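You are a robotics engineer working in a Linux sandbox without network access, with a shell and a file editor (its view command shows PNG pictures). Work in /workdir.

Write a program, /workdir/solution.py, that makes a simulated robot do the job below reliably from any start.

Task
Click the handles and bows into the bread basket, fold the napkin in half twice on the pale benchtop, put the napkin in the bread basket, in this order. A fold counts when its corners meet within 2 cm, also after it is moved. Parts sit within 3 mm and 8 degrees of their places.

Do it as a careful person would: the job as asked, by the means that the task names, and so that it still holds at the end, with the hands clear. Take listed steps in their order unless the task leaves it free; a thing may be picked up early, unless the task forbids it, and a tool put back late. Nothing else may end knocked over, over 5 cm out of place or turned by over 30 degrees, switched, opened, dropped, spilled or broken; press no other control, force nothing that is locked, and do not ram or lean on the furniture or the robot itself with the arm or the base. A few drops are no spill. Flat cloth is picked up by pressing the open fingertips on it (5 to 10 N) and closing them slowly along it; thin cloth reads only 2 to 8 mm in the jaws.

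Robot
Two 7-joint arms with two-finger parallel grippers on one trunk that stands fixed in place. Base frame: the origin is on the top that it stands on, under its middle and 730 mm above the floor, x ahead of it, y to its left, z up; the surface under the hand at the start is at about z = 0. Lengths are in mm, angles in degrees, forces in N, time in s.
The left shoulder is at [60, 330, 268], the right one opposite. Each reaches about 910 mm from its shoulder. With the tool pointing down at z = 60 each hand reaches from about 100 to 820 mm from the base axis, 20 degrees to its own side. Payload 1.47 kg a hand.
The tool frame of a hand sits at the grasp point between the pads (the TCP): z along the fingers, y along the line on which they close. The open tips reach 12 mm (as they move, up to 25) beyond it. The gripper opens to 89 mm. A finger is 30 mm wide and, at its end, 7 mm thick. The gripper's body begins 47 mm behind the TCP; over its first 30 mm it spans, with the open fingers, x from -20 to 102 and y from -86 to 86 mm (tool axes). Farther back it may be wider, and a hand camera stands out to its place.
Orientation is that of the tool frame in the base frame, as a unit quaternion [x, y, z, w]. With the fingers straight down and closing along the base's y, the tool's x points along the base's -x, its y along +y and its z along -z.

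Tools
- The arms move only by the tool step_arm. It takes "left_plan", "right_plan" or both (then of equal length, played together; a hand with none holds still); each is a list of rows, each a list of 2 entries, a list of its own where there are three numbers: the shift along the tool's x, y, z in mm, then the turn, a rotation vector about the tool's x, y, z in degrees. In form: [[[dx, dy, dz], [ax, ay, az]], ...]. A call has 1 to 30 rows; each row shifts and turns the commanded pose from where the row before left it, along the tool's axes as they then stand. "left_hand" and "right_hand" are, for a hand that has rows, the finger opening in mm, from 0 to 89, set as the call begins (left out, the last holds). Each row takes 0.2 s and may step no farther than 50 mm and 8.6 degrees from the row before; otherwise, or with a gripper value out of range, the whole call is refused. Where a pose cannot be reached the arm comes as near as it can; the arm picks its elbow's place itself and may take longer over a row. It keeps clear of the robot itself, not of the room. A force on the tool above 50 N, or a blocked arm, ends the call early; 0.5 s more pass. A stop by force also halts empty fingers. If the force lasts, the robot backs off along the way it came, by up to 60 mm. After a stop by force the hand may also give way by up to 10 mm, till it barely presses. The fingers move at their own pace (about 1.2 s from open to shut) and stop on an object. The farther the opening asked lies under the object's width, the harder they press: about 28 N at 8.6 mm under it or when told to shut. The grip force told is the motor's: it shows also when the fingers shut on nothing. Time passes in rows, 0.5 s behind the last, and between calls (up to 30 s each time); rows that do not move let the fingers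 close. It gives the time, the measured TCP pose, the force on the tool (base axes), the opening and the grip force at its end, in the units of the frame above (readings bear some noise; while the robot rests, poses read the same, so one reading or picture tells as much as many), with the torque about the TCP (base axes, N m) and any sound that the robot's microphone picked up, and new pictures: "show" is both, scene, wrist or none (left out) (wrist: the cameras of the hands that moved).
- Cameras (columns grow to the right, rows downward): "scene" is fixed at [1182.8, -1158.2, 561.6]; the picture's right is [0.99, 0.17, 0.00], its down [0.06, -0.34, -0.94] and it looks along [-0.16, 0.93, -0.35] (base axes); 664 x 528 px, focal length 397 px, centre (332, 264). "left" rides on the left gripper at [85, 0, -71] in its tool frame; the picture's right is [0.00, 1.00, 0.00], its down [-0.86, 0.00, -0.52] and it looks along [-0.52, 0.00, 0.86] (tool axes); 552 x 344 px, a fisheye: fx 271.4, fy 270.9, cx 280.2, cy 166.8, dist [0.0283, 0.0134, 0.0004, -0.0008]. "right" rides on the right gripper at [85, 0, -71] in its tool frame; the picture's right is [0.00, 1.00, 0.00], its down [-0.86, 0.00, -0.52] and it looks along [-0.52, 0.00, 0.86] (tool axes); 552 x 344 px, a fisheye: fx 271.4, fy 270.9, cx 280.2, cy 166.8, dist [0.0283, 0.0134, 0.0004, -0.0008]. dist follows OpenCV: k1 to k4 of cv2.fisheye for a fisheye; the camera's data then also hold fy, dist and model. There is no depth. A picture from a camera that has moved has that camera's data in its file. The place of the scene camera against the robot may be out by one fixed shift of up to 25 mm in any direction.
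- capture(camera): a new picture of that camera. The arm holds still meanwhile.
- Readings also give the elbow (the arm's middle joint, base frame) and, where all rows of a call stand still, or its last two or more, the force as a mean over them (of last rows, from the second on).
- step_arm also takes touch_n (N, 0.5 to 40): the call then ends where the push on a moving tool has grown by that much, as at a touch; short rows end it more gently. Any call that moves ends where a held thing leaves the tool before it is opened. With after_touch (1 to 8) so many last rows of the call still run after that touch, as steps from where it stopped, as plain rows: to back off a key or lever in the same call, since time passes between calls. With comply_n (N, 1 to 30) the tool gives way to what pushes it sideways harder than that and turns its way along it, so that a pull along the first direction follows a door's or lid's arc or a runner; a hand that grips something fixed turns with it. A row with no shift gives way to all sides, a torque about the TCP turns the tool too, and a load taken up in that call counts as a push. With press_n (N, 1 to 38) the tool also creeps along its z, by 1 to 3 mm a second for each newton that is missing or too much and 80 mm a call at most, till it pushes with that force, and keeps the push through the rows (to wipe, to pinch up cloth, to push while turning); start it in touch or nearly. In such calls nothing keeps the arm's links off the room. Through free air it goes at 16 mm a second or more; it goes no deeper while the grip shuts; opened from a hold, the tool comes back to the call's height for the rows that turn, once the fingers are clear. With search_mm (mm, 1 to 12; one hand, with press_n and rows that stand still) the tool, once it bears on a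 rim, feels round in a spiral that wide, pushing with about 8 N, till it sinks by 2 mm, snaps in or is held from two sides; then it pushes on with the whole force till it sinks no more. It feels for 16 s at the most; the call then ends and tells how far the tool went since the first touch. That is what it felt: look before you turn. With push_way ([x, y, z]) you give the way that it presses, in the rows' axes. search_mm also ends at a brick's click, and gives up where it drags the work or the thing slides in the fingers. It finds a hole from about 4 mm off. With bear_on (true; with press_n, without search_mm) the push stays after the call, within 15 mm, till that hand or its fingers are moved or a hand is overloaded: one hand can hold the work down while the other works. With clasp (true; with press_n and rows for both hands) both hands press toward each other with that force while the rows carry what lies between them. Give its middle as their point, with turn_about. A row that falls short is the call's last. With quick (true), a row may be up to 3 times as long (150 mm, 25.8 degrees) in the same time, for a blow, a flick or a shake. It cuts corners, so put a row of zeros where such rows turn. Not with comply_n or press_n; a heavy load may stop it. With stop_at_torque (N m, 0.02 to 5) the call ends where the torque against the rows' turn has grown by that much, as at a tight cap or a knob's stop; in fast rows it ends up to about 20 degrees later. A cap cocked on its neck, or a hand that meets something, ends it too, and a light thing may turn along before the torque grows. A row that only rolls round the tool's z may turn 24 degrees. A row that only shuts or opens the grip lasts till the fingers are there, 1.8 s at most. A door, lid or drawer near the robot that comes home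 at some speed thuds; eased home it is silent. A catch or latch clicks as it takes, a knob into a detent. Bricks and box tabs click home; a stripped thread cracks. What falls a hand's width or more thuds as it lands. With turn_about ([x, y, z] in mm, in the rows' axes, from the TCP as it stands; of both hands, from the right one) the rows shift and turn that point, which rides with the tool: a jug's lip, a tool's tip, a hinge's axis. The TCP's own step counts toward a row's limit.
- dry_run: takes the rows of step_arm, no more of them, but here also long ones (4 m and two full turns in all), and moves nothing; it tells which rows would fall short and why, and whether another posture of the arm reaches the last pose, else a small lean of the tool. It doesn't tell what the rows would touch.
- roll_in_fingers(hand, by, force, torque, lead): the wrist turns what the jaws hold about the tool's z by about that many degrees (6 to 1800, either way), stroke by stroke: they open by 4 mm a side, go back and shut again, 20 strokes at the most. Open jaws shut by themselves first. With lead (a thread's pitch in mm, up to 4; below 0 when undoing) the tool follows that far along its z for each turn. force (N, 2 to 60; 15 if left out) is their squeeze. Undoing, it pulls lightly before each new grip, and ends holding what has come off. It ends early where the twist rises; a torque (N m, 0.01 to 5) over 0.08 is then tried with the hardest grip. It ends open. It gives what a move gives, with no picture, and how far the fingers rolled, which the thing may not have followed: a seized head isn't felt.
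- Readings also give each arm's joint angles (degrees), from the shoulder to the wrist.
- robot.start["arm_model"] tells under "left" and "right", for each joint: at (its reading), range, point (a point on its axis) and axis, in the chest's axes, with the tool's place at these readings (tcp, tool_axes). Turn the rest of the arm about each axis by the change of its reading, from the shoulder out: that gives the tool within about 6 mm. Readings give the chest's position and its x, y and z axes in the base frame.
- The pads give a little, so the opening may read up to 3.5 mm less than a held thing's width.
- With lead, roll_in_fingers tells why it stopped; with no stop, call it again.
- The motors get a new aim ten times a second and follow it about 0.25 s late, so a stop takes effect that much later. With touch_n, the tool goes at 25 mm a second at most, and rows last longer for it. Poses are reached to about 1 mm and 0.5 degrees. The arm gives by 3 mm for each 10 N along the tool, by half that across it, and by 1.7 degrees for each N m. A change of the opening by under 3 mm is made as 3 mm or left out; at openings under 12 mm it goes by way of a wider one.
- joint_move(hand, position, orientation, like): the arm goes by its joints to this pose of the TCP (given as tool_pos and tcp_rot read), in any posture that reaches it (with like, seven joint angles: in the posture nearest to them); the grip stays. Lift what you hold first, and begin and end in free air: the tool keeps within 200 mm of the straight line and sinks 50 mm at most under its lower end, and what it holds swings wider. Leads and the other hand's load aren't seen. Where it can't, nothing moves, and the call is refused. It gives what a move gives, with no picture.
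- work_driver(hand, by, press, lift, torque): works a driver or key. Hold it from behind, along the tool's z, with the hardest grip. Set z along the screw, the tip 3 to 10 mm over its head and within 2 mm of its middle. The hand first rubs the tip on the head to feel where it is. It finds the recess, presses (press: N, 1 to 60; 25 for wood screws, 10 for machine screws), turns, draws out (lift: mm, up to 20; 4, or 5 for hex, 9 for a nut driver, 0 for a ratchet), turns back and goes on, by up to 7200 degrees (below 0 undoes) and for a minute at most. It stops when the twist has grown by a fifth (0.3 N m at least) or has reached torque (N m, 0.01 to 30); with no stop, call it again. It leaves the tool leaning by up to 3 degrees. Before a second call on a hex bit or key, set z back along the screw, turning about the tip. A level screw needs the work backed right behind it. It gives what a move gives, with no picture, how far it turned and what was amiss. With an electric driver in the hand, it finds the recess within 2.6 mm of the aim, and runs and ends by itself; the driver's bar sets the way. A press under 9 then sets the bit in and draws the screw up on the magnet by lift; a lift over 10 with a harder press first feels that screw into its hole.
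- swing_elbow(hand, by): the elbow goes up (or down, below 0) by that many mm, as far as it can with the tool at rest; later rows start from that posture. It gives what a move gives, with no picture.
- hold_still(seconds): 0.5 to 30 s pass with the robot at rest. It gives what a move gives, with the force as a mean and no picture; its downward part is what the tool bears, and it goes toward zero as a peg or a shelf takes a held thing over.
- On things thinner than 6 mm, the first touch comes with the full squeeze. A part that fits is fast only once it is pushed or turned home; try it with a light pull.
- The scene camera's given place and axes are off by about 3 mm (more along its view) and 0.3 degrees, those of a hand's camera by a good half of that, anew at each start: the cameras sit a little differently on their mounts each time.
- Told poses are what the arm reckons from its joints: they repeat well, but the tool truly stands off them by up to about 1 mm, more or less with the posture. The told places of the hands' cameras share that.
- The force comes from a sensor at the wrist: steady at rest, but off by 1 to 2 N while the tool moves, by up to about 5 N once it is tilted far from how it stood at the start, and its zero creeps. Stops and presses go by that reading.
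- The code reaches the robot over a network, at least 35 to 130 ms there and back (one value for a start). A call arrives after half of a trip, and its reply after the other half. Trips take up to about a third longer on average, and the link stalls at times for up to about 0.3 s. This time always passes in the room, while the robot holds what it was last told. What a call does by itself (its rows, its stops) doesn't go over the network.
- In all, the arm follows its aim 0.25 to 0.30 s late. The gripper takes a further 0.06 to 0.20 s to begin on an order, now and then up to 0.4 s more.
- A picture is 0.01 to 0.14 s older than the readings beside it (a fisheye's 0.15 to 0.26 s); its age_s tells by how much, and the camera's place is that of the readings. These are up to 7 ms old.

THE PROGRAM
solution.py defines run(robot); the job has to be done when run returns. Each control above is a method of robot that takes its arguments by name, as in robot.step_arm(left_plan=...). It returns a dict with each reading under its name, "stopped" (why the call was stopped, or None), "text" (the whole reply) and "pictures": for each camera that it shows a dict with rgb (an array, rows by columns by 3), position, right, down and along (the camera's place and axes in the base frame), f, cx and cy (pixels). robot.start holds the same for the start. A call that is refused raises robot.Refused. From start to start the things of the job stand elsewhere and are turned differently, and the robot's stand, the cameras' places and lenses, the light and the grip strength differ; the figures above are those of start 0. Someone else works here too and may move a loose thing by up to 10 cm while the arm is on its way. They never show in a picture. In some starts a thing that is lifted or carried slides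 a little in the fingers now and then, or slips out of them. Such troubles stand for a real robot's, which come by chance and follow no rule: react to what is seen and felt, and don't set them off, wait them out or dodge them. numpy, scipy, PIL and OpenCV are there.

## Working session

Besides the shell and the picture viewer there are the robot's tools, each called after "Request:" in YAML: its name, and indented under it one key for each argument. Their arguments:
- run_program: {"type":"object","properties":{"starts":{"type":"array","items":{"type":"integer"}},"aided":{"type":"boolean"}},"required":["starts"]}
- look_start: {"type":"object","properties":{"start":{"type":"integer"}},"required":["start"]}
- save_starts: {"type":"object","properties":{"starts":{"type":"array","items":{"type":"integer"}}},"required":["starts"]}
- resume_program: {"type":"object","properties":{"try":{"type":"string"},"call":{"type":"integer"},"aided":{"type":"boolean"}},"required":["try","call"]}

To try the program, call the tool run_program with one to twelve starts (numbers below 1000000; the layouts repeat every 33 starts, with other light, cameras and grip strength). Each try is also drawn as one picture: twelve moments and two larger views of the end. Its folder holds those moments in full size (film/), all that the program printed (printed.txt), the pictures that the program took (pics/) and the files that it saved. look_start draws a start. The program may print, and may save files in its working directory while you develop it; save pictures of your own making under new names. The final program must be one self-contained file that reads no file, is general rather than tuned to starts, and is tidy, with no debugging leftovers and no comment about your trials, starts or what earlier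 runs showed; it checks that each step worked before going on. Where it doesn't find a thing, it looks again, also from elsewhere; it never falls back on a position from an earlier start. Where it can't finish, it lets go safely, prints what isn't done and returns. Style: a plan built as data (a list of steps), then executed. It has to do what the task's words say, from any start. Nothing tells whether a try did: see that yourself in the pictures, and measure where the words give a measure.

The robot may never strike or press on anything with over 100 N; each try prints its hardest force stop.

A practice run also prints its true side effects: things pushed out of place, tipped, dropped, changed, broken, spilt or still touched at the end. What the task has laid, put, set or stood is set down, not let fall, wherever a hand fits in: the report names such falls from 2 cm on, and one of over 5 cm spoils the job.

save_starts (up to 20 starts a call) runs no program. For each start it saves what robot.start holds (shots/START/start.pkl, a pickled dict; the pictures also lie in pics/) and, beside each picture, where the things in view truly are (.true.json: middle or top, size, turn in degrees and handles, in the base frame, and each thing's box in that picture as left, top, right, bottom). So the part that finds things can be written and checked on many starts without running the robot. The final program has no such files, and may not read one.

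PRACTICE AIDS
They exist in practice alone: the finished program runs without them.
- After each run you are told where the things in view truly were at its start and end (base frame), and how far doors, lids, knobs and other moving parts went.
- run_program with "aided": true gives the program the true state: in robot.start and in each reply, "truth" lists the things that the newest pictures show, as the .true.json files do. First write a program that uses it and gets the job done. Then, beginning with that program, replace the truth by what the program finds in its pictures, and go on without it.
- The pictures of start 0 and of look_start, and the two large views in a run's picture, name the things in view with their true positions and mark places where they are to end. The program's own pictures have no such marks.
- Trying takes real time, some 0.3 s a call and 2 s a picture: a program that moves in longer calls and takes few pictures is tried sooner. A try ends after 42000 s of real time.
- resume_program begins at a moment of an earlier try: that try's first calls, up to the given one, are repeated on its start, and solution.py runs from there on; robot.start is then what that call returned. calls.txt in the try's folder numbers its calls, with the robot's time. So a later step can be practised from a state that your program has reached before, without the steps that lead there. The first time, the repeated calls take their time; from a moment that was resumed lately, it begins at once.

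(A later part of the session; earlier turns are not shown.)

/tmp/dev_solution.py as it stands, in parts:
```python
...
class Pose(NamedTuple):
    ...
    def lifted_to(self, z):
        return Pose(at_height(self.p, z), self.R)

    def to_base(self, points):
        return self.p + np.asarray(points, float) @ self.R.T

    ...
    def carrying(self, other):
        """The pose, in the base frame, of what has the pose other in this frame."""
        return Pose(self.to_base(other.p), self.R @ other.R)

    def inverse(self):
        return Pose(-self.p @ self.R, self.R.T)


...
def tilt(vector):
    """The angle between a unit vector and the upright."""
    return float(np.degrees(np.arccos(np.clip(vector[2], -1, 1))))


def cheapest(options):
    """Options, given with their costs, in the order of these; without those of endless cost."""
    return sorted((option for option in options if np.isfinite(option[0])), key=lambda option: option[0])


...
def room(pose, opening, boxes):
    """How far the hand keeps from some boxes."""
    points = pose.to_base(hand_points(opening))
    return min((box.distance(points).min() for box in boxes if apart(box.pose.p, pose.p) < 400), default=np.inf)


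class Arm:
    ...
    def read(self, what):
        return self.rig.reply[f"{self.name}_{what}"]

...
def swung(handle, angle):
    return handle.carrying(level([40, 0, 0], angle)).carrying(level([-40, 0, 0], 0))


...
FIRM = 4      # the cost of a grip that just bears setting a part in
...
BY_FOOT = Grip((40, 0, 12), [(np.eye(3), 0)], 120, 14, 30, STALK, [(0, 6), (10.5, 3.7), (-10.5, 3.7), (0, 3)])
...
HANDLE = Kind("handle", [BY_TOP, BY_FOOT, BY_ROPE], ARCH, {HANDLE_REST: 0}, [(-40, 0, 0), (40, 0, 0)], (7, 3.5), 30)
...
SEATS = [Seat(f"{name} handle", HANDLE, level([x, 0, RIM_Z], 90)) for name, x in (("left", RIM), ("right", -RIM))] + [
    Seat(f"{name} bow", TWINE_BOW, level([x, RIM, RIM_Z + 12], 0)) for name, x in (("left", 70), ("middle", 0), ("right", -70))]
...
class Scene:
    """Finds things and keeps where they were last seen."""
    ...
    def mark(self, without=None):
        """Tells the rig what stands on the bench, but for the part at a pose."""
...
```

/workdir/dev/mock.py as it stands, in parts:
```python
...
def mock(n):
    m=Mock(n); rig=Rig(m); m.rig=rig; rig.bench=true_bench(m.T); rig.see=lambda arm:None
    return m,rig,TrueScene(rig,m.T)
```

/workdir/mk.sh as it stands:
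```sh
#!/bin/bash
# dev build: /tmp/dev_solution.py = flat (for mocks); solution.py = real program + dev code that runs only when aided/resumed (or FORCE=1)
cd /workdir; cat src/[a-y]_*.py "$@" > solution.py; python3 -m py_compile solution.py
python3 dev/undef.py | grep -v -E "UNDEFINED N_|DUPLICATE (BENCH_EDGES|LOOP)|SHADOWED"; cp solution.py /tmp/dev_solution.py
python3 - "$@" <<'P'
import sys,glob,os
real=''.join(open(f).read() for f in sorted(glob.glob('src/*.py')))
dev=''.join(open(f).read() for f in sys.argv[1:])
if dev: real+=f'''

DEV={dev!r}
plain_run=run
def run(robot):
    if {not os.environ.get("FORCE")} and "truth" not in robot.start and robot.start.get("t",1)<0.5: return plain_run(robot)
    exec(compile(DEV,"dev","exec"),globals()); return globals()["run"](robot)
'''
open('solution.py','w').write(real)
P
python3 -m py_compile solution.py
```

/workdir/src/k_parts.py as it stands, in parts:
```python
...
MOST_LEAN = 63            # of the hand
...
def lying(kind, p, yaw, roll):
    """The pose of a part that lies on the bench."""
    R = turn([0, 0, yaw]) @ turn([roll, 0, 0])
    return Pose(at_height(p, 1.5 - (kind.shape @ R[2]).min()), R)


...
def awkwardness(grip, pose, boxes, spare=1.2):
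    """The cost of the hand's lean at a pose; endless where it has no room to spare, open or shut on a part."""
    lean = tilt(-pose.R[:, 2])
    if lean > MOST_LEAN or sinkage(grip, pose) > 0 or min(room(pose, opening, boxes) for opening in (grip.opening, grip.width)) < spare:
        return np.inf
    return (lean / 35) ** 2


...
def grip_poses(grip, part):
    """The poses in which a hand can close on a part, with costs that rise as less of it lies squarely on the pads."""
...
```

```bash
cd /workdir && cat src/h_scene.py src/x_steps.py src/z_run.py; cat dev/mockparts.py; cat dev/p6.py
```

```text
# ---------------------------------------------------------------- the scene

class Grip(NamedTuple):
    """A way to hold a part, in the part's frame."""
    point: tuple          # where the fingers take it
    turns: list           # that take x to a line on which they may close, with their costs
    most_roll: int        # how far the hand may be rolled about that line against the pegs
    width: float          # the jaws read up to a quarter less
    opening: float        # with which they come and go
    face: np.ndarray      # points round the grip on which a pad may bear
    holds: list           # where the point may lie on the pads: off their middle and back from their tips
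    under: float = np.inf      # the height that the fingertips have to stay under


class Kind(NamedTuple):
    name: str
    grips: list           # the best first
    shape: np.ndarray     # points on its outside
    rests: dict           # the tilts at which it may be let go on the bench, with their costs
    pegs: list            # where they begin
    doubt: tuple          # how far they may be off when it is held: along the rim and across it
    dabs: int             # how often their holes are felt for before it is taken anew

    @property
    def box(self):
        return Box(level((self.shape.max(0) + self.shape.min(0)) / 2, 0), np.ptp(self.shape, axis=0) / 2)


FIRM = 4      # the cost of a grip that just bears setting a part in
STALK = np.outer((-4, -2, 0, 2, 4), UP)
BY_TOP = Grip((0, 0, 48.5), [(turn([angle, 0, 0]) @ turn([0, 0, 90]), abs(angle) / 10) for angle in (0, 20, -20)], 40,
              11, 34, np.zeros((1, 3)), [(0, 14)])
BY_FOOT = Grip((40, 0, 12), [(np.eye(3), 0)], 120, 14, 30, STALK, [(0, 6), (10.5, 3.7), (-10.5, 3.7), (0, 3)])
BY_ROPE = Grip((0, 0, 48.5), [(turn([0, 90, 0]), FIRM)], 180, 11, 40, np.zeros((1, 3)), [(0, 10), (0, 5), (0, 2)])
BY_SIDES = Grip((0, 0, 0), [(turn([0, 0, 90]), 0)], 40, 18, 50, STALK, [(0, 9)])
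BY_LOOPS = Grip((0, 0, 0), [(np.eye(3), 0)], 180, BOW_LENGTH, 58, np.array([(0, y, z) for y in range(-9, 10, 2) for z in (-3, -1, 1, 3)]),
                list(itertools.product((0, 6, -6, 11, -11, 15, -15), (8, 6.5, 5, 3.5, 2, 0, -2))))
BY_STEM = Grip((0, 0, -8), [(turn([0, 0, angle]), FIRM) for angle in range(0, 180, 30)], 180, 12, 24, STALK,
               list(itertools.product((0, 12, -12), (8, 5, 2, 0))), under=-4.5)
HANDLE = Kind("handle", [BY_TOP, BY_FOOT, BY_ROPE], ARCH, {HANDLE_REST: 0}, [(-40, 0, 0), (40, 0, 0)], (7, 3.5), 30)
TWINE_BOW = Kind("bow", [BY_LOOPS, BY_STEM], BOW, {66: 0, 78: 0, 90: 1, 100: 10, 180: 30}, [(0, 0, -12)], (3, 5), 50)
PEG_LENGTH = 11


class Seat:
    def __init__(self, name, kind, place):
        self.name, self.kind, self.place = name, kind, place      # place: of its part, in the basket's frame


SEATS = [Seat(f"{name} handle", HANDLE, level([x, 0, RIM_Z], 90)) for name, x in (("left", RIM), ("right", -RIM))] + [
    Seat(f"{name} bow", TWINE_BOW, level([x, RIM, RIM_Z + 12], 0)) for name, x in (("left", 70), ("middle", 0), ("right", -70))]
RACK = [level([x, 0, 22], 90) for x in (-60, -110)]      # the handles on the board
BOARD_BOXES = [Box(level([0, 0, 4], 0), (130, 60, 4)), Box(level([50, 0, 11], 0), (57, 47, 11)), Box(level([-85, 0, 11], 0), (37, 52, 11))]
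BASKET_BOXES = [Box(level([0, 0, 0], 0), (125, 125, 4))] + [
    Box(level(RIM * way(yaw) + RIM_Z / 2 * UP, yaw), (7.5, 125, RIM_Z / 2)) for yaw in (0, 90, 180, 270)]
LOOKOUTS = [(u, depth, 0) for depth in (200, 450) for u in (-340, 340, 0)]      # from these all of the bench is seen
CLOSE_UP = ((-70, -25), (70, -25), (0, 45))                                       # the camera's shifts for a look in depth
SWEEP = ((-70, -55), (70, -55), (70, 55), (-70, 55))


class Scene:
    """Finds things and keeps where they were last seen."""

    def __init__(self, rig):
        self.rig = rig
        self.board = self.basket = self.napkin_at = self.heap = None
        self.rack, self.racked = list(RACK), list(RACK)      # where on the board handles may stand, and where they do
        self.bows, self.filled = [], []                      # the loose bows, and the seats with a part

    @property
    def yaw(self):
        return heading(self.rig.bench.R[:, 0])

    @property
    def area(self):
        """The frame, on the bench's front edge, of the free part beside the basket."""
        bench = self.rig.bench
        basket, board = bench.to_own([self.basket.p, self.board.p])[:, 0]
        return bench.shifted((basket + 304 * np.sign(board - basket)) * bench.R[:, 0])

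    def basket_gap(self, points):
        return np.abs(self.basket.to_own(points)[..., :2]).max(-1) - 125

    def mark(self, without=None):
        """Tells the rig what stands on the bench, but for the part at a pose."""
        groups = [(self.board, BOARD_BOXES), (self.basket, BASKET_BOXES)] + [(bow, [TWINE_BOW.box]) for bow in self.bows]
        groups += [(self.board.carrying(place), [HANDLE.box]) for place in self.racked]
        groups += [(self.basket.carrying(seat.place), [seat.kind.box]) for seat in self.filled]
        self.rig.boxes = [Box(frame.carrying(box.pose), box.half) for frame, boxes in groups for box in boxes
                          if without is None or len(boxes) > 1 or norm(frame.p - without.p) > 10]
        self.rig.boxes += [self.heap] if self.heap else []

    def forget_heap(self):
        self.heap = None
        self.mark()

    def places(self, *first):
        """Where to look for a thing: at these places, then all over the bench."""
        return [at_height(p, 0) for p in first] + list(self.rig.bench.to_base(LOOKOUTS))

    def find_bench(self):
        """Finds the bench's front edge and its ends; if need be, the hands turn their cameras."""
        rig = self.rig
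        views = [View(rig.robot.start["pictures"][arm.name], arm.opening) for arm in rig.arms]
        for lean in (-25, 50, 0):
            bench, score = locate(views, BENCH_EDGES, level([450, 0, 0], 90), (1900, 1300), np.arange(-60, 61, 2))
            if score > 0.1:
                rig.bench = bench
                return
            rig.glide_all({arm: [turned(arm.pose, [0, lean, 0])] for arm in rig.arms})
            views += [rig.see(arm) for arm in rig.arms]
        raise Setback("the bench's edge is not in view")

    def survey(self):
        """Finds the bench and what is on it, and how the cameras sit on the hands."""
        self.find_bench()
        views, middle = [], self.rig.bench.carrying(level([0, 300, 0], 0))
        for row in np.reshape(self.places(), (2, -1, 3)):
            for place in row:
                with contextlib.suppress(Setback):
                    views += self.rig.look(place, 400)
            self.board, board = locate(views, BOARD_EDGES, middle, (1200, 640), np.arange(0, 360, 4))
            self.basket, basket = locate(views, BASKET_EDGES, middle, (1200, 640), np.arange(-45, 45, 3))
            if min(board, basket) > 0.35:
                break
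        self.napkin_at = middle.p
        with contextlib.suppress(Setback):
            pose, size = Cloth(views, middle, (1200, 640), 2).rectangle(self.yaw)
            self.napkin_at, self.heap = pose.p, Box(pose, (*size / 2, 40))
        self.mark()
        self.find_board()
        views = self.find_basket()
        self.basket = max((turned(self.basket, [0, 0, yaw]) for yaw in (0, 90, 180, 270)),
                          key=lambda pose: sum(dark_spot(views, p)[1] for p in pose.to_base(HOLES)))
        self.mark()
        for arm in sorted(self.rig.arms, key=lambda arm: arm.parked):
            views = []
            for yaw, distance in ((0, 240), (120, 330), (240, 280)):
                with contextlib.suppress(Setback):
                    views += self.rig.look(at_height(self.basket.p, RIM_Z), distance, arms=[arm], yaws=range(yaw, yaw + 90, 30))
            arm.mount = true_mount(views, self.basket)

    def check_found(self):
        if self.basket_gap(self.board.p) < 50:
            raise Setback("the basket and the board are not told apart")

    def find(self, name, edges, last, turns, distance, **how):
        """The pose of a thing and a view from right above it."""
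        places = self.places(last.p)
        while places and len(places) < 12:
            place = places.pop(0)
            with contextlib.suppress(Setback):
                views = self.rig.look(place, distance, **how)
                pose, score = locate(views, edges, Pose(place, last.R), (700, 700), turns)
                if score > 0.35 and apart(pose.p, place) < 50:
                    return pose, views
                places[:0] = [pose.p] if score > 0.35 else []
            distance = 340
        raise Setback(f"the {name} is nowhere to be seen")

    def find_board(self, **how):
        self.board, views = self.find("handle board", BOARD_EDGES, self.board, np.arange(0, 360, 4), 270, **how)
        self.mark()
        return views

    def find_basket(self, **how):
        self.basket, views = self.find("basket", BASKET_EDGES, self.basket, np.arange(-45, 45, 3), 330, shifts=((0, -40), (0, 60)), **how)
        self.mark()
        return views

    def find_seat(self, seat, arm, yaw):
        """Finds the basket and then, from close by, where exactly a seat's holes are."""
        self.find_basket(arms=[arm])
        holes = self.basket.to_base(seat.place.to_base(seat.kind.pegs))
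        with contextlib.suppress(Setback):
            views = self.rig.look(holes.mean(0), 210, arms=[arm], yaws=yaw + np.array([0, -30, 30, -60, 60]))
            spots, depths = zip(*(dark_spot(views, p) for p in holes))
            if min(depths) > DARK:
                self.basket = self.basket.shifted(np.mean(spots - holes, 0))

    def find_racked(self, **how):
        """Finds the board; a handle stands in its rack where no hole is seen empty. Of holes out of view nothing new is known."""
        views = self.find_board(**how)
        depths = [max(dark_spot(views, p)[1] for p in self.board.carrying(place).to_base(HANDLE.pegs)) for place in self.rack]
        self.racked = [place for place, depth in zip(self.rack, depths)
                       if depth < 0.4 and (depth > 0 or any(place is known for known in self.racked))]
        self.mark()

    def fallen_handle_near(self, place, distance, reach, least):
        views = self.rig.look(place, distance, SWEEP if distance > 250 else CLOSE_UP)
        for view, seat in itertools.product(views, self.filled):
            view.hide(self.basket.carrying(seat.place).to_base(seat.kind.shape))
        guesses = [locate([view], ARCH_EDGES, level(place, 0), (2 * reach, 2 * reach), np.arange(0, 360, 10))[0] for view in views]
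        handle, score = max((handle_at(views, guess) for guess in guesses), key=lambda found: found[1])
        if score < least:
            raise Setback("no handle lies there")
        return handle

    def find_fallen_handle(self, *first):
        """It is plain to see on the bench and in the basket, but faint on the board's wood."""
        plain = [(place, 280, 0.4) for place in self.places(*first, self.board.p, self.basket.p)]
        for place, reach, least in plain + [(self.board.p, 140, 0.2)]:
            with contextlib.suppress(Setback):
                handle = self.fallen_handle_near(place, 310, reach, least)
                return self.fallen_handle_near(at_height(handle.p, 0), 230, 80, least)
        raise Setback("the fallen handle is nowhere to be seen")

    def look_at_bows(self, place, distance):
        """Brings the loose bows round a place up to date; gives the bows, loose or not, that are close to it."""
        views = self.rig.look(place, distance, SWEEP if distance > 250 else CLOSE_UP)
        seen = [bow for bow in bows_in(views) if apart(bow.p, place) < 0.7 * distance]
        seated = [self.basket.to_base(seat.place.p) for seat in self.filled]
        self.bows = [bow for bow in self.bows if apart(bow.p, place) > 0.25 * distance and all(apart(bow.p, new.p) > 20 for new in seen)]
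        self.bows += [bow for bow in seen if all(norm(bow.p - p) > 30 for p in seated)]
        self.mark()
        return [bow for bow in seen if apart(bow.p, place) < 60]

    def find_bows(self, *first):
        """Looks round till it knows of a loose bow."""
        for place in self.places(*first, self.board.to_base([60, 0, 0]), self.basket.p):
            if not self.bows:
                with contextlib.suppress(Setback):
                    self.look_at_bows(place, 320)
        if not self.bows:
            raise Setback("no loose bow is to be seen")


# ---------------------------------------------------------------- the plan

class Step(NamedTuple):
    goal: str
    work: Callable        # does the step
    check: Callable       # raises Setback if the result isn't right
    recover: Callable     # frees the hands after a setback
    tries: int
    back: int = 0         # how many steps to go back after a setback


def make_plan(scene, parts, napkin):
    return [
        Step("find the things on the bench", scene.survey, scene.check_found, parts.let_go, tries=3),
        *[Step(f"click in the {seat.name}", functools.partial(parts.click_in, seat),
               functools.partial(parts.check_clicked, seat), parts.recover, tries=16) for seat in SEATS],
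        Step("spread the napkin", napkin.spread, napkin.check_spread, napkin.put_down, tries=12),
        Step("fold the napkin in half", napkin.fold_once, napkin.check_strip, napkin.put_down, tries=6, back=1),
        Step("fold it in half again", napkin.fold_again, napkin.check_square, napkin.put_down, tries=5, back=2),
        Step("lay it in the basket", napkin.put_in_basket, napkin.check_in_basket, napkin.put_down, tries=3, back=3),
    ]


def execute(rig, plan):
    """Works through the steps; gives those that remain undone."""
    index, setbacks = 0, [0] * len(plan)
    while index < len(plan):
        step = plan[index]
        rig.begin_try(again=setbacks[index] > 0)
        try:
            step.work()
            step.check()
            print(f"done: {step.goal}")
            index += 1
        except Setback as setback:
            print(f"setback ({step.goal}): {setback}")
            with contextlib.suppress(Setback):
                step.recover()
            setbacks[index] += 1
            if setbacks[index] >= step.tries:
                break
            index -= step.back
    return plan[index:]


def run(robot):
    scene = Scene(Rig(robot))
    parts, napkin = PartsWork(scene), NapkinWork(scene)
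    undone = execute(scene.rig, make_plan(scene, parts, napkin))
    if undone:
        with contextlib.suppress(Setback):
            parts.let_go()
        print("not done: " + "; ".join(step.goal for step in undone))
exec(open('/workdir/dev/mock.py').read())
import sys
TB=pickle.load(open('/workdir/dev/truebows.pkl','rb'))
for n in map(int,sys.argv[1:]):
    m,rig,ts=mock(n); sc=Scene(rig); sc.board,sc.basket=ts.board,ts.basket; c=rig.bench.to_own(ts.napkin_at); sc.heap=Box(rig.bench.carrying(level([c[0],c[1],0],0)),(60,150,40)); sc.mark()
    world=[Pose(*b) for b in TB[n]]; W=PartsWork(sc)
    locate=lambda views,edges,*a:(ts.board if edges is BOARD_EDGES else ts.basket,0.7)
    bows_in=lambda views:list(world)
    W.measure=lambda:None; dark_spot=lambda v,p:(p,0.4)
    fallen=[lying(HANDLE,rig.bench.to_base([np.random.uniform(-550,150),np.random.uniform(260,380),0]),np.random.uniform(0,360),93).lifted_to(7.5)]; sc.racked=sc.racked[:1]; sc.find_racked=lambda **k:sc.find_board(**k)
    while min(b.distance(fallen[0].p) for b in rig.boxes)<65: fallen[0]=lying(HANDLE,rig.bench.to_base([np.random.uniform(-550,150),np.random.uniform(60,380),0]),np.random.uniform(0,360),93).lifted_to(7.5)
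    sc.find_fallen_handle=lambda *a:fallen[0]
    def take(parts,seat,**k):
        p=min([W.plan(q,seat) for q in parts],key=lambda o:o[0]); m.grip=p[1].width if p[1] else 0
        part=PartsWork.take(W,parts,seat); print(' ',seat.kind.name[0],W.arm.name[0],'t%.0f l%.0f'%(tilt(part.R[:,2]),tilt(-W.arm.pose.R[:,2])*np.sign(-W.arm.pose.R[2,0])),int(W.firm),end=';'); world[:]=[b for b in world if b is not part]; return part
    def release():
        b=W.arm.pose.carrying(W.held)
        if b.p[2]<40 and W.kind is HANDLE: print('layh',rig.bench.to_own(b.p).round(),end=';'); fallen[0]=lying(HANDLE,b.p,heading(b.R[:,0]),np.sign(b.R[2,1])*93).lifted_to(7.5)
        elif b.p[2]<40: print('lay t%.0f z%.0f'%(tilt(b.R[:,2]),b.p[2]),rig.bench.to_own(b.p)[:2].round(),end=';'); world.append(lying(TWINE_BOW,b.p,heading(np.cross(UP,b.R[:,2]))+180 if 0 else heading(b.R[:,0]),np.sign(b.R[2,1])*(180 if tilt(b.R[:,2])>110 else 90 if tilt(b.R[:,2])>80 else 66)))
        elif W.kind is HANDLE: rig.snapped=W.grip is BY_TOP
        else: world.append(sc.basket.carrying(SEATS[len(sc.filled)].place))
        PartsWork.release(W)
    def press(arm,*p):
        PartsWork.press(W,arm,*p)
        if len(p)>1: rig.snapped=True; world.pop()
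    def approach(arm,pose,back,beyond=0,**k):
        try: PartsWork.approach(W,arm,pose,back,**k)
        except Setback:
            print('AP',arm.name,rig.bench.to_own(pose.p).round(),round(tilt(-pose.R[:,2])),W.strain(arm,pose),arm.strain(arm.above(pose.shifted(20*back),pose),pose.shifted(20*back),pose)); raise
        return 0
    W.feel_in=lambda pose,seat:(approach(W.arm,pose,UP),setattr(rig,'snapped',W.kind is HANDLE)); W.approach=approach; W.press=press; W.take=take; W.release=release; t0=time.time()
    import io; o=io.StringIO()
    with contextlib.redirect_stdout(o): left=execute(rig,make_plan(W.scene,W,NapkinWork(W.scene))[1:6])
    print(' '.join(x.split('done:')[0] for x in o.getvalue().split('\n')),end=''); print(n,'left',len(left),'t %.0f'%m.s['t'],'calls',m.calls,'cpu %.0f'%(time.time()-t0))
_so=swing_of
def swing_of(v,h):
    a=_so(v,h)
    try:
        if a or len(LOG)%6==0: print('    swing',a,herr(h))
    except Exception as e: print('logerr swing',repr(e))
    return a
@logged
def run(robot):
    rig=Rig(robot); sc=Scene(rig); W=PartsWork(sc); N=NapkinWork(sc); plan=make_plan(sc,W,N); LIMIT[0]=1000; done=set(); fh=W.fetch_handle
    def fetch(seat):
        st=bool(W.standing)
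        if st: rig.see(min(rig.arms,key=lambda a:a.parked)); print('  STANDING',herr(W.standing[0]))
        fh(seat)
        if seat.name not in done:
            done.add(seat.name); W.firm=False
            if len(done)==2: sc.mark(); W.lay(); rig.losses+=W.laid; W.laid=[]; raise Setback('test: anyhow')
    W.fetch_handle=fetch
    try:
        execute(rig,plan[:3]); report(sc); sc.find_bows()
        for b in list(sc.bows):
            sc.mark(without=b); W.laid=[]; t0=min(TRUTH['twine bow'],key=lambda t:apart(t['centre'],b.p))
            with contextlib.suppress(Setback):
                W.draw_free(b,TWINE_BOW)
                if W.laid:
                    sc.look_at_bows(W.laid[0],200); t1=min(TRUTH['twine bow'],key=lambda t:apart(t['centre'],W.laid[0]))
                    print('DRAWN',I(2*(W.laid[0]-b.p)),I(np.array(t1['centre'])-t0['centre']),t0['tilt'],t1['tilt'])
    except TimeoutError: print('PARTS TIMEOUT'); W.let_go()
```

```bash
cd /workdir && cat src/f_things.py; grep -n "def swung" -A22 src/g_bow.py; cat dev/mock.py
```

```text
# ---------------------------------------------------------------- seeing bench, board and basket

def outline(x0, x1, y0, y1, z, warmer, brighter):
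    """Points on a level rectangle: place, inward normal, and how warmth and brightness rise toward the inside."""
    xs, ys = (np.linspace(a + 4, b - 4, int((b - a) / 5)) for a, b in ((x0, x1), (y0, y1)))
    return np.array([(x, y, z, 0, n, 0, warmer, brighter) for y, n in ((y0, 1), (y1, -1)) for x in xs]
                    + [(x, y, z, n, 0, 0, warmer, brighter) for x, n in ((x0, 1), (x1, -1)) for y in ys])


RIM, RIM_Z = 117.5, 46     # from the basket's middle to the middle of its rim, and the rim's height
DARK = 0.25                # how much darker than the rim an empty hole is at least
BENCH_EDGES = outline(-615, 615, 0, BENCH_DEPTH, 0, 1, 0.3)
BENCH_EDGES = BENCH_EDGES[BENCH_EDGES[:, 1] < 450]
BOARD_EDGES = np.vstack([outline(-130, 130, -60, 60, 7, 0.8, -0.5), outline(-7, 107, -47, 47, 22, 0.3, 1),
                         outline(-122, -48, -52, 52, 22, 0.2, 0.6)])
BASKET_EDGES = np.vstack([outline(-125, 125, -125, 125, RIM_Z, 1, 0), outline(-110, 110, -110, 110, RIM_Z, 0, -0.5)])
HOLES = np.array([(x, y, RIM_Z) for x in (-RIM, RIM) for y in (-40, 40)] + [(x, RIM, RIM_Z) for x in (-70, 0, 70)])


def agreement(views, edges, pose, reach):
    """How well the views show some edges at a pose, from -1 to 1; what no view shows counts nothing."""
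    total = weight = 0
    for view in views:
        points = pose.to_base([edges[:, :3] + reach * edges[:, 3:6], edges[:, :3] - reach * edges[:, 3:6]])
        inside, outside = view.sample(points, view.tones)
        seen = view.sample(points, view.free).min(0)
        total, weight = total + seen * (np.tanh((inside - outside) / 0.2) * edges[:, 6:]).sum(1), weight + seen
    return (total / np.maximum(weight, 1)).sum() / np.abs(edges[:, 6:]).sum()


def locate(views, edges, frame, size, yaws):
    """The pose, within a patch of the bench, at which the views show some edges best, and how well they do."""
    plan = Plan(frame.lifted_to(edges[:, 2].mean()), size, 4)
    slopes, weight = 0, 0
    for view in views:
        seen = plan.grow(view.sample(plan.points, view.free) > 0.99, -12)[..., None]
        down, across = np.gradient(blur(view.sample(plan.points, view.tones), 1.2), axis=(0, 1))
        slopes, weight = slopes + seen * np.tanh(np.dstack([across, down]) / 0.06), weight + seen
    reach = int(norm(edges[:, :2]).max() / plan.cell) + 2
    slopes = np.pad(slopes / np.maximum(weight, 1), [(reach, reach)] * 2 + [(0, 0)]).astype(np.float32)
    matches = []
    for yaw in yaws:
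        R, model = turn([0, 0, yaw]), np.zeros((2 * reach + 1, 2 * reach + 1, 4), np.float32)
        column, row = (edges[:, :3] @ R.T / plan.cell + reach).round().astype(int).T[:2]
        np.add.at(model, (row, column), ((edges[:, 3:6] @ R.T)[:, :2, None] * edges[:, None, 6:]).reshape(-1, 4))
        matches.append((*cv2.minMaxLoc(cv2.matchTemplate(slopes, model, cv2.TM_CCORR))[1::2], yaw))
    _, at, yaw = max(matches)
    return refine(views, edges, level(plan.place(at), yaw + heading(frame.R[:, 0])))


def refine(views, edges, pose):
    x = np.r_[pose.p[:2], heading(pose.R[:, 0])]
    for step in (5, 1.5):
        x = optimize.minimize(lambda x: -agreement(views, edges, level([*x[:2], 0], x[2]), step), x, method="Nelder-Mead",
                              options=dict(initial_simplex=x + step * np.eye(4, 3) * [1, 1, 0.4], xatol=0.03)).x
    pose = level([*x[:2], 0], x[2])
    return pose, agreement(views, edges, pose, 3)


def dark_spot(views, p):
    """The darkest small spot near a point of the basket's rim, and how much darker it is than the rim round it."""
    plan = Plan(level(p, 0), (24, 24), 0.25)
    images = [view.sample(plan.points, view.tones)[..., 1] for view in views if view.sample(plan.points, view.free).min() > 0.99]
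    if not images:
        return p, 0
    image = np.mean(images, 0)
    depth = np.where(apart(plan.points, p) < 3.5, blur(image, 14) - blur(image, 6), -1)
    return plan.points[np.unravel_index(depth.argmax(), depth.shape)], depth.max()


def true_mount(views, basket):
    """Where a camera sits against its told place, from views of the basket's holes from several sides."""
    sightings = []
    for view in views:
        spots = [dark_spot([view], p) for p in refine([view], BASKET_EDGES, basket)[0].to_base(HOLES)]
        sightings += [(view, hole, view.rays(view.pixels(p)) @ view.eye.R) for hole, (p, depth) in zip(HOLES, spots) if depth > DARK]

    def misses(x):
        mount, pose = Pose(x[:3], turn(x[3:6])), basket.carrying(level([x[6], x[7], 0], x[8]))
        own = [(view.eye.carrying(mount).to_own(pose.to_base(hole)), ray) for view, hole, ray in sightings]
        return np.r_[np.ravel([np.cross(p, ray) for p, ray in own]) / 0.7, x[:3] / 1.5, x[3:6] / 0.25, x[6:] / 20]

    x = optimize.least_squares(misses, np.zeros(9), loss="soft_l1").x
    return Pose(x[:3], turn(x[3:6]))


140:def swung(handle, angle):
141-    return handle.carrying(level([40, 0, 0], angle)).carrying(level([-40, 0, 0], 0))
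142-
143-
144-def swing_of(view, handle):
145-    """How far a handle has swung from a pose about the foot that it is held by; zero unless the view shows it clearly."""
146-    scores = {angle: agreement([view], ARCH_EDGES, swung(handle, angle).carrying(ON_ITS_SIDE.inverse()), 1.5) for angle in range(-40, 41)}
147-    angle = max(scores, key=scores.get)
148-    return angle if abs(angle) > 3 and scores[angle] > max(0.18, scores[0] + 0.1) else 0
149-
150-
exec(open('/workdir/dev/off.py').read()); exec(open('/workdir/dev/dbg.py').read()); exec(open('/workdir/dev/ts.py').read())
import json,copy
class Mock:
    class Refused(Exception): pass
    def __init__(self,n):
        self.start=pickle.load(open(f'/workdir/shots/{n}/start.pkl','rb'))
        self.T=[];
        for f in sorted(glob.glob(f'/workdir/shots/{n}/**/*.true.json',recursive=True)):
            for t in json.load(open(f))['things']:
                if not any(t['name']==o['name'] and t.get('centre',t.get('top'))==o.get('centre',o.get('top')) for o in self.T): self.T.append(t)
        self.s={k:v for k,v in self.start.items() if k!='pictures'}; self.rig=None; self.grip=2.0; self.calls=0
    def setq(self,arm,q):
        P=arm.chain(q)[0]; self.s[arm.name+'_joint angles']=np.degrees(q).tolist()
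    def setp(self,arm,P):
        self.s[arm.name+'_tool_pos']=P.p.tolist(); self.s[arm.name+'_tcp_rot']=Rotation.from_matrix(P.R).as_quat().tolist()
    def out(self): self.s['stopped']=None; self.s['text']=''; self.calls+=1; return dict(self.s)
    def step_arm(self,**a):
        if a.get('touch_n') and 'left_plan' in a and 'right_plan' in a:
            n=max(0,int((283-apart(*[x.pose.p for x in self.rig.arms]))/10)); a={**a,'left_plan':a['left_plan'][:min(n,2)],'right_plan':a['right_plan'][:min(n,2)]}
        for arm in self.rig.arms:
            P=arm.pose; q=arm.joints
            for sh,sp in a.get(arm.name+'_plan',[]):
                P=Pose(P.to_base(sh),P.R@turn(sp)); q2=arm.solve(P,q)
                if q2 is None: print('   MOCK unreachable',arm.name,self.rig.bench.to_own(P.p).round())
                else: q=q2
            self.setp(arm,P); self.setq(arm,q)
            if arm.name+'_hand' in a: self.s[arm.name+'_opening']=max(a[arm.name+'_hand'],self.grip)
        self.s['t']+=0.5+0.2*max(len(a.get(n+'_plan',[])) for n in('left','right'))
        return self.out()
    def joint_move(self,hand,position,orientation,like):
        arm=[a for a in self.rig.arms if a.name==hand][0]
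        self.setp(arm,Pose(np.array(position),Rotation.from_quat(orientation).as_matrix())); self.setq(arm,np.radians(like)); self.s['t']+=2.5; return self.out()
    def dry_run(self,**a): return {'text':''}
    def hold_still(self,**a): return self.out()
def mock(n):
    m=Mock(n); rig=Rig(m); m.rig=rig; rig.bench=true_bench(m.T); rig.see=lambda arm:None
    return m,rig,TrueScene(rig,m.T)
```

```bash
cd /workdir && ./mk.sh dev/dbg.py dev/plog.py dev/plog2.py dev/p6.py; cat dev/off.py | head -20; cat > /tmp/sw.py <<'E'
exec(open('/workdir/dev/mock.py').read())
m,rig,ts=mock(0); sc=Scene(rig); sc.board,sc.basket=ts.board,ts.basket; sc.mark()
part=lying(HANDLE,rig.bench.to_base([0,250,0]),0,93).lifted_to(7.5)
seat=SEATS[0]; T=sc.basket.carrying(seat.place)
for cost,pose in cheapest(grip_poses(BY_FOOT,part)):
    if cost>=FIRM or not np.isfinite(awkwardness(BY_FOOT,pose,rig.boxes)): continue
    held=pose.inverse().carrying(part)
    out=[]
    for a in (0,8,-8,11,-11,16,-16):
        P=swung(T,a).carrying(held.inverse())
        out.append(min(room(P,o,rig.boxes) for o in (30,14)))
    if tilt(-P.R[:,2])<MOST_LEAN: print(round(cost,2),'lean take',round(tilt(-pose.R[:,2])),'lean put',round(tilt(-P.R[:,2])),held.to_base([40,0,12]).round(1),np.round(out,1), np.round([room(swung(T,a).carrying(held.inverse()),o,rig.boxes) for a in (11,-11) for o in (14,22)],1))
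E
python3 /tmp/sw.py
```

```text
checked
import pickle,glob,sys,os
exec(''.join(open(f'/workdir/src/{f}').read() for f in sorted(os.listdir('/workdir/src')) if f[0]<'y' and f.endswith('.py')))
sys.path.insert(0,'/workdir'); from mont import mont
np.set_printoptions(precision=1,suppress=True,linewidth=170)
def pairs_of(run):
    L=[l for l in pickle.load(open(run+'/log.pkl','rb')) if l['tag']=='v']
    return list(zip(L[::3],L[1::3],L[2::3]))
def truec(l):
    t=[x for x in l['truth'] if x['name']=='napkin']
    return np.array(t[0]['own_corners']) if t else None
def ortho(ls,size=(440,440),cell=1.35,at=(0,190)):
    B=Pose(*ls[0]['bench']); P=Plan(B.carrying(level([*at,2],180)),size,cell)
    im=P.draw([View(l['pic'],l.get('o',89)) for l in ls])[0].astype(np.uint8)[::-1,::-1][::-1,:,::-1][:,:].copy()
    im=P.draw([View(l['pic'],l.get('o',89)) for l in ls])[0].astype(np.uint8)[...,::-1].copy()
    c=truec(ls[-1])
    if c is not None:
        for i,k in enumerate(P.index(c).astype(int)): cv2.circle(im,tuple(k),5,[(0,0,255),(0,200,0),(255,0,255),(0,255,255)][i],1)
    return im[:,::-1].copy()
0.43 lean take 33 lean put 60 [10.5  0.  21.6] [-1.7 -4.6 -4.6 -5.3 -5.3 -5.4 -5.4] [-4.6 -5.2 -4.6 -5.2]
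0.43 lean take 43 lean put 50 [-10.5  -0.   21.6] [ 1.2 -1.7 -1.7 -3.  -3.  -3.9 -3.9] [-1.7 -2.4 -1.7 -2.4]
0.43 lean take 33 lean put 60 [-10.5  -0.   21.6] [-1.7 -4.6 -4.6 -5.3 -5.3 -5.4 -5.4] [-4.6 -5.2 -4.6 -5.2]
0.93 lean take 53 lean put 40 [-10.5  -0.   21.6] [ 2.4  0.9  0.9 -0.4 -0.4 -2.1 -2.1] [0.9 0.3 0.9 0.3]
```

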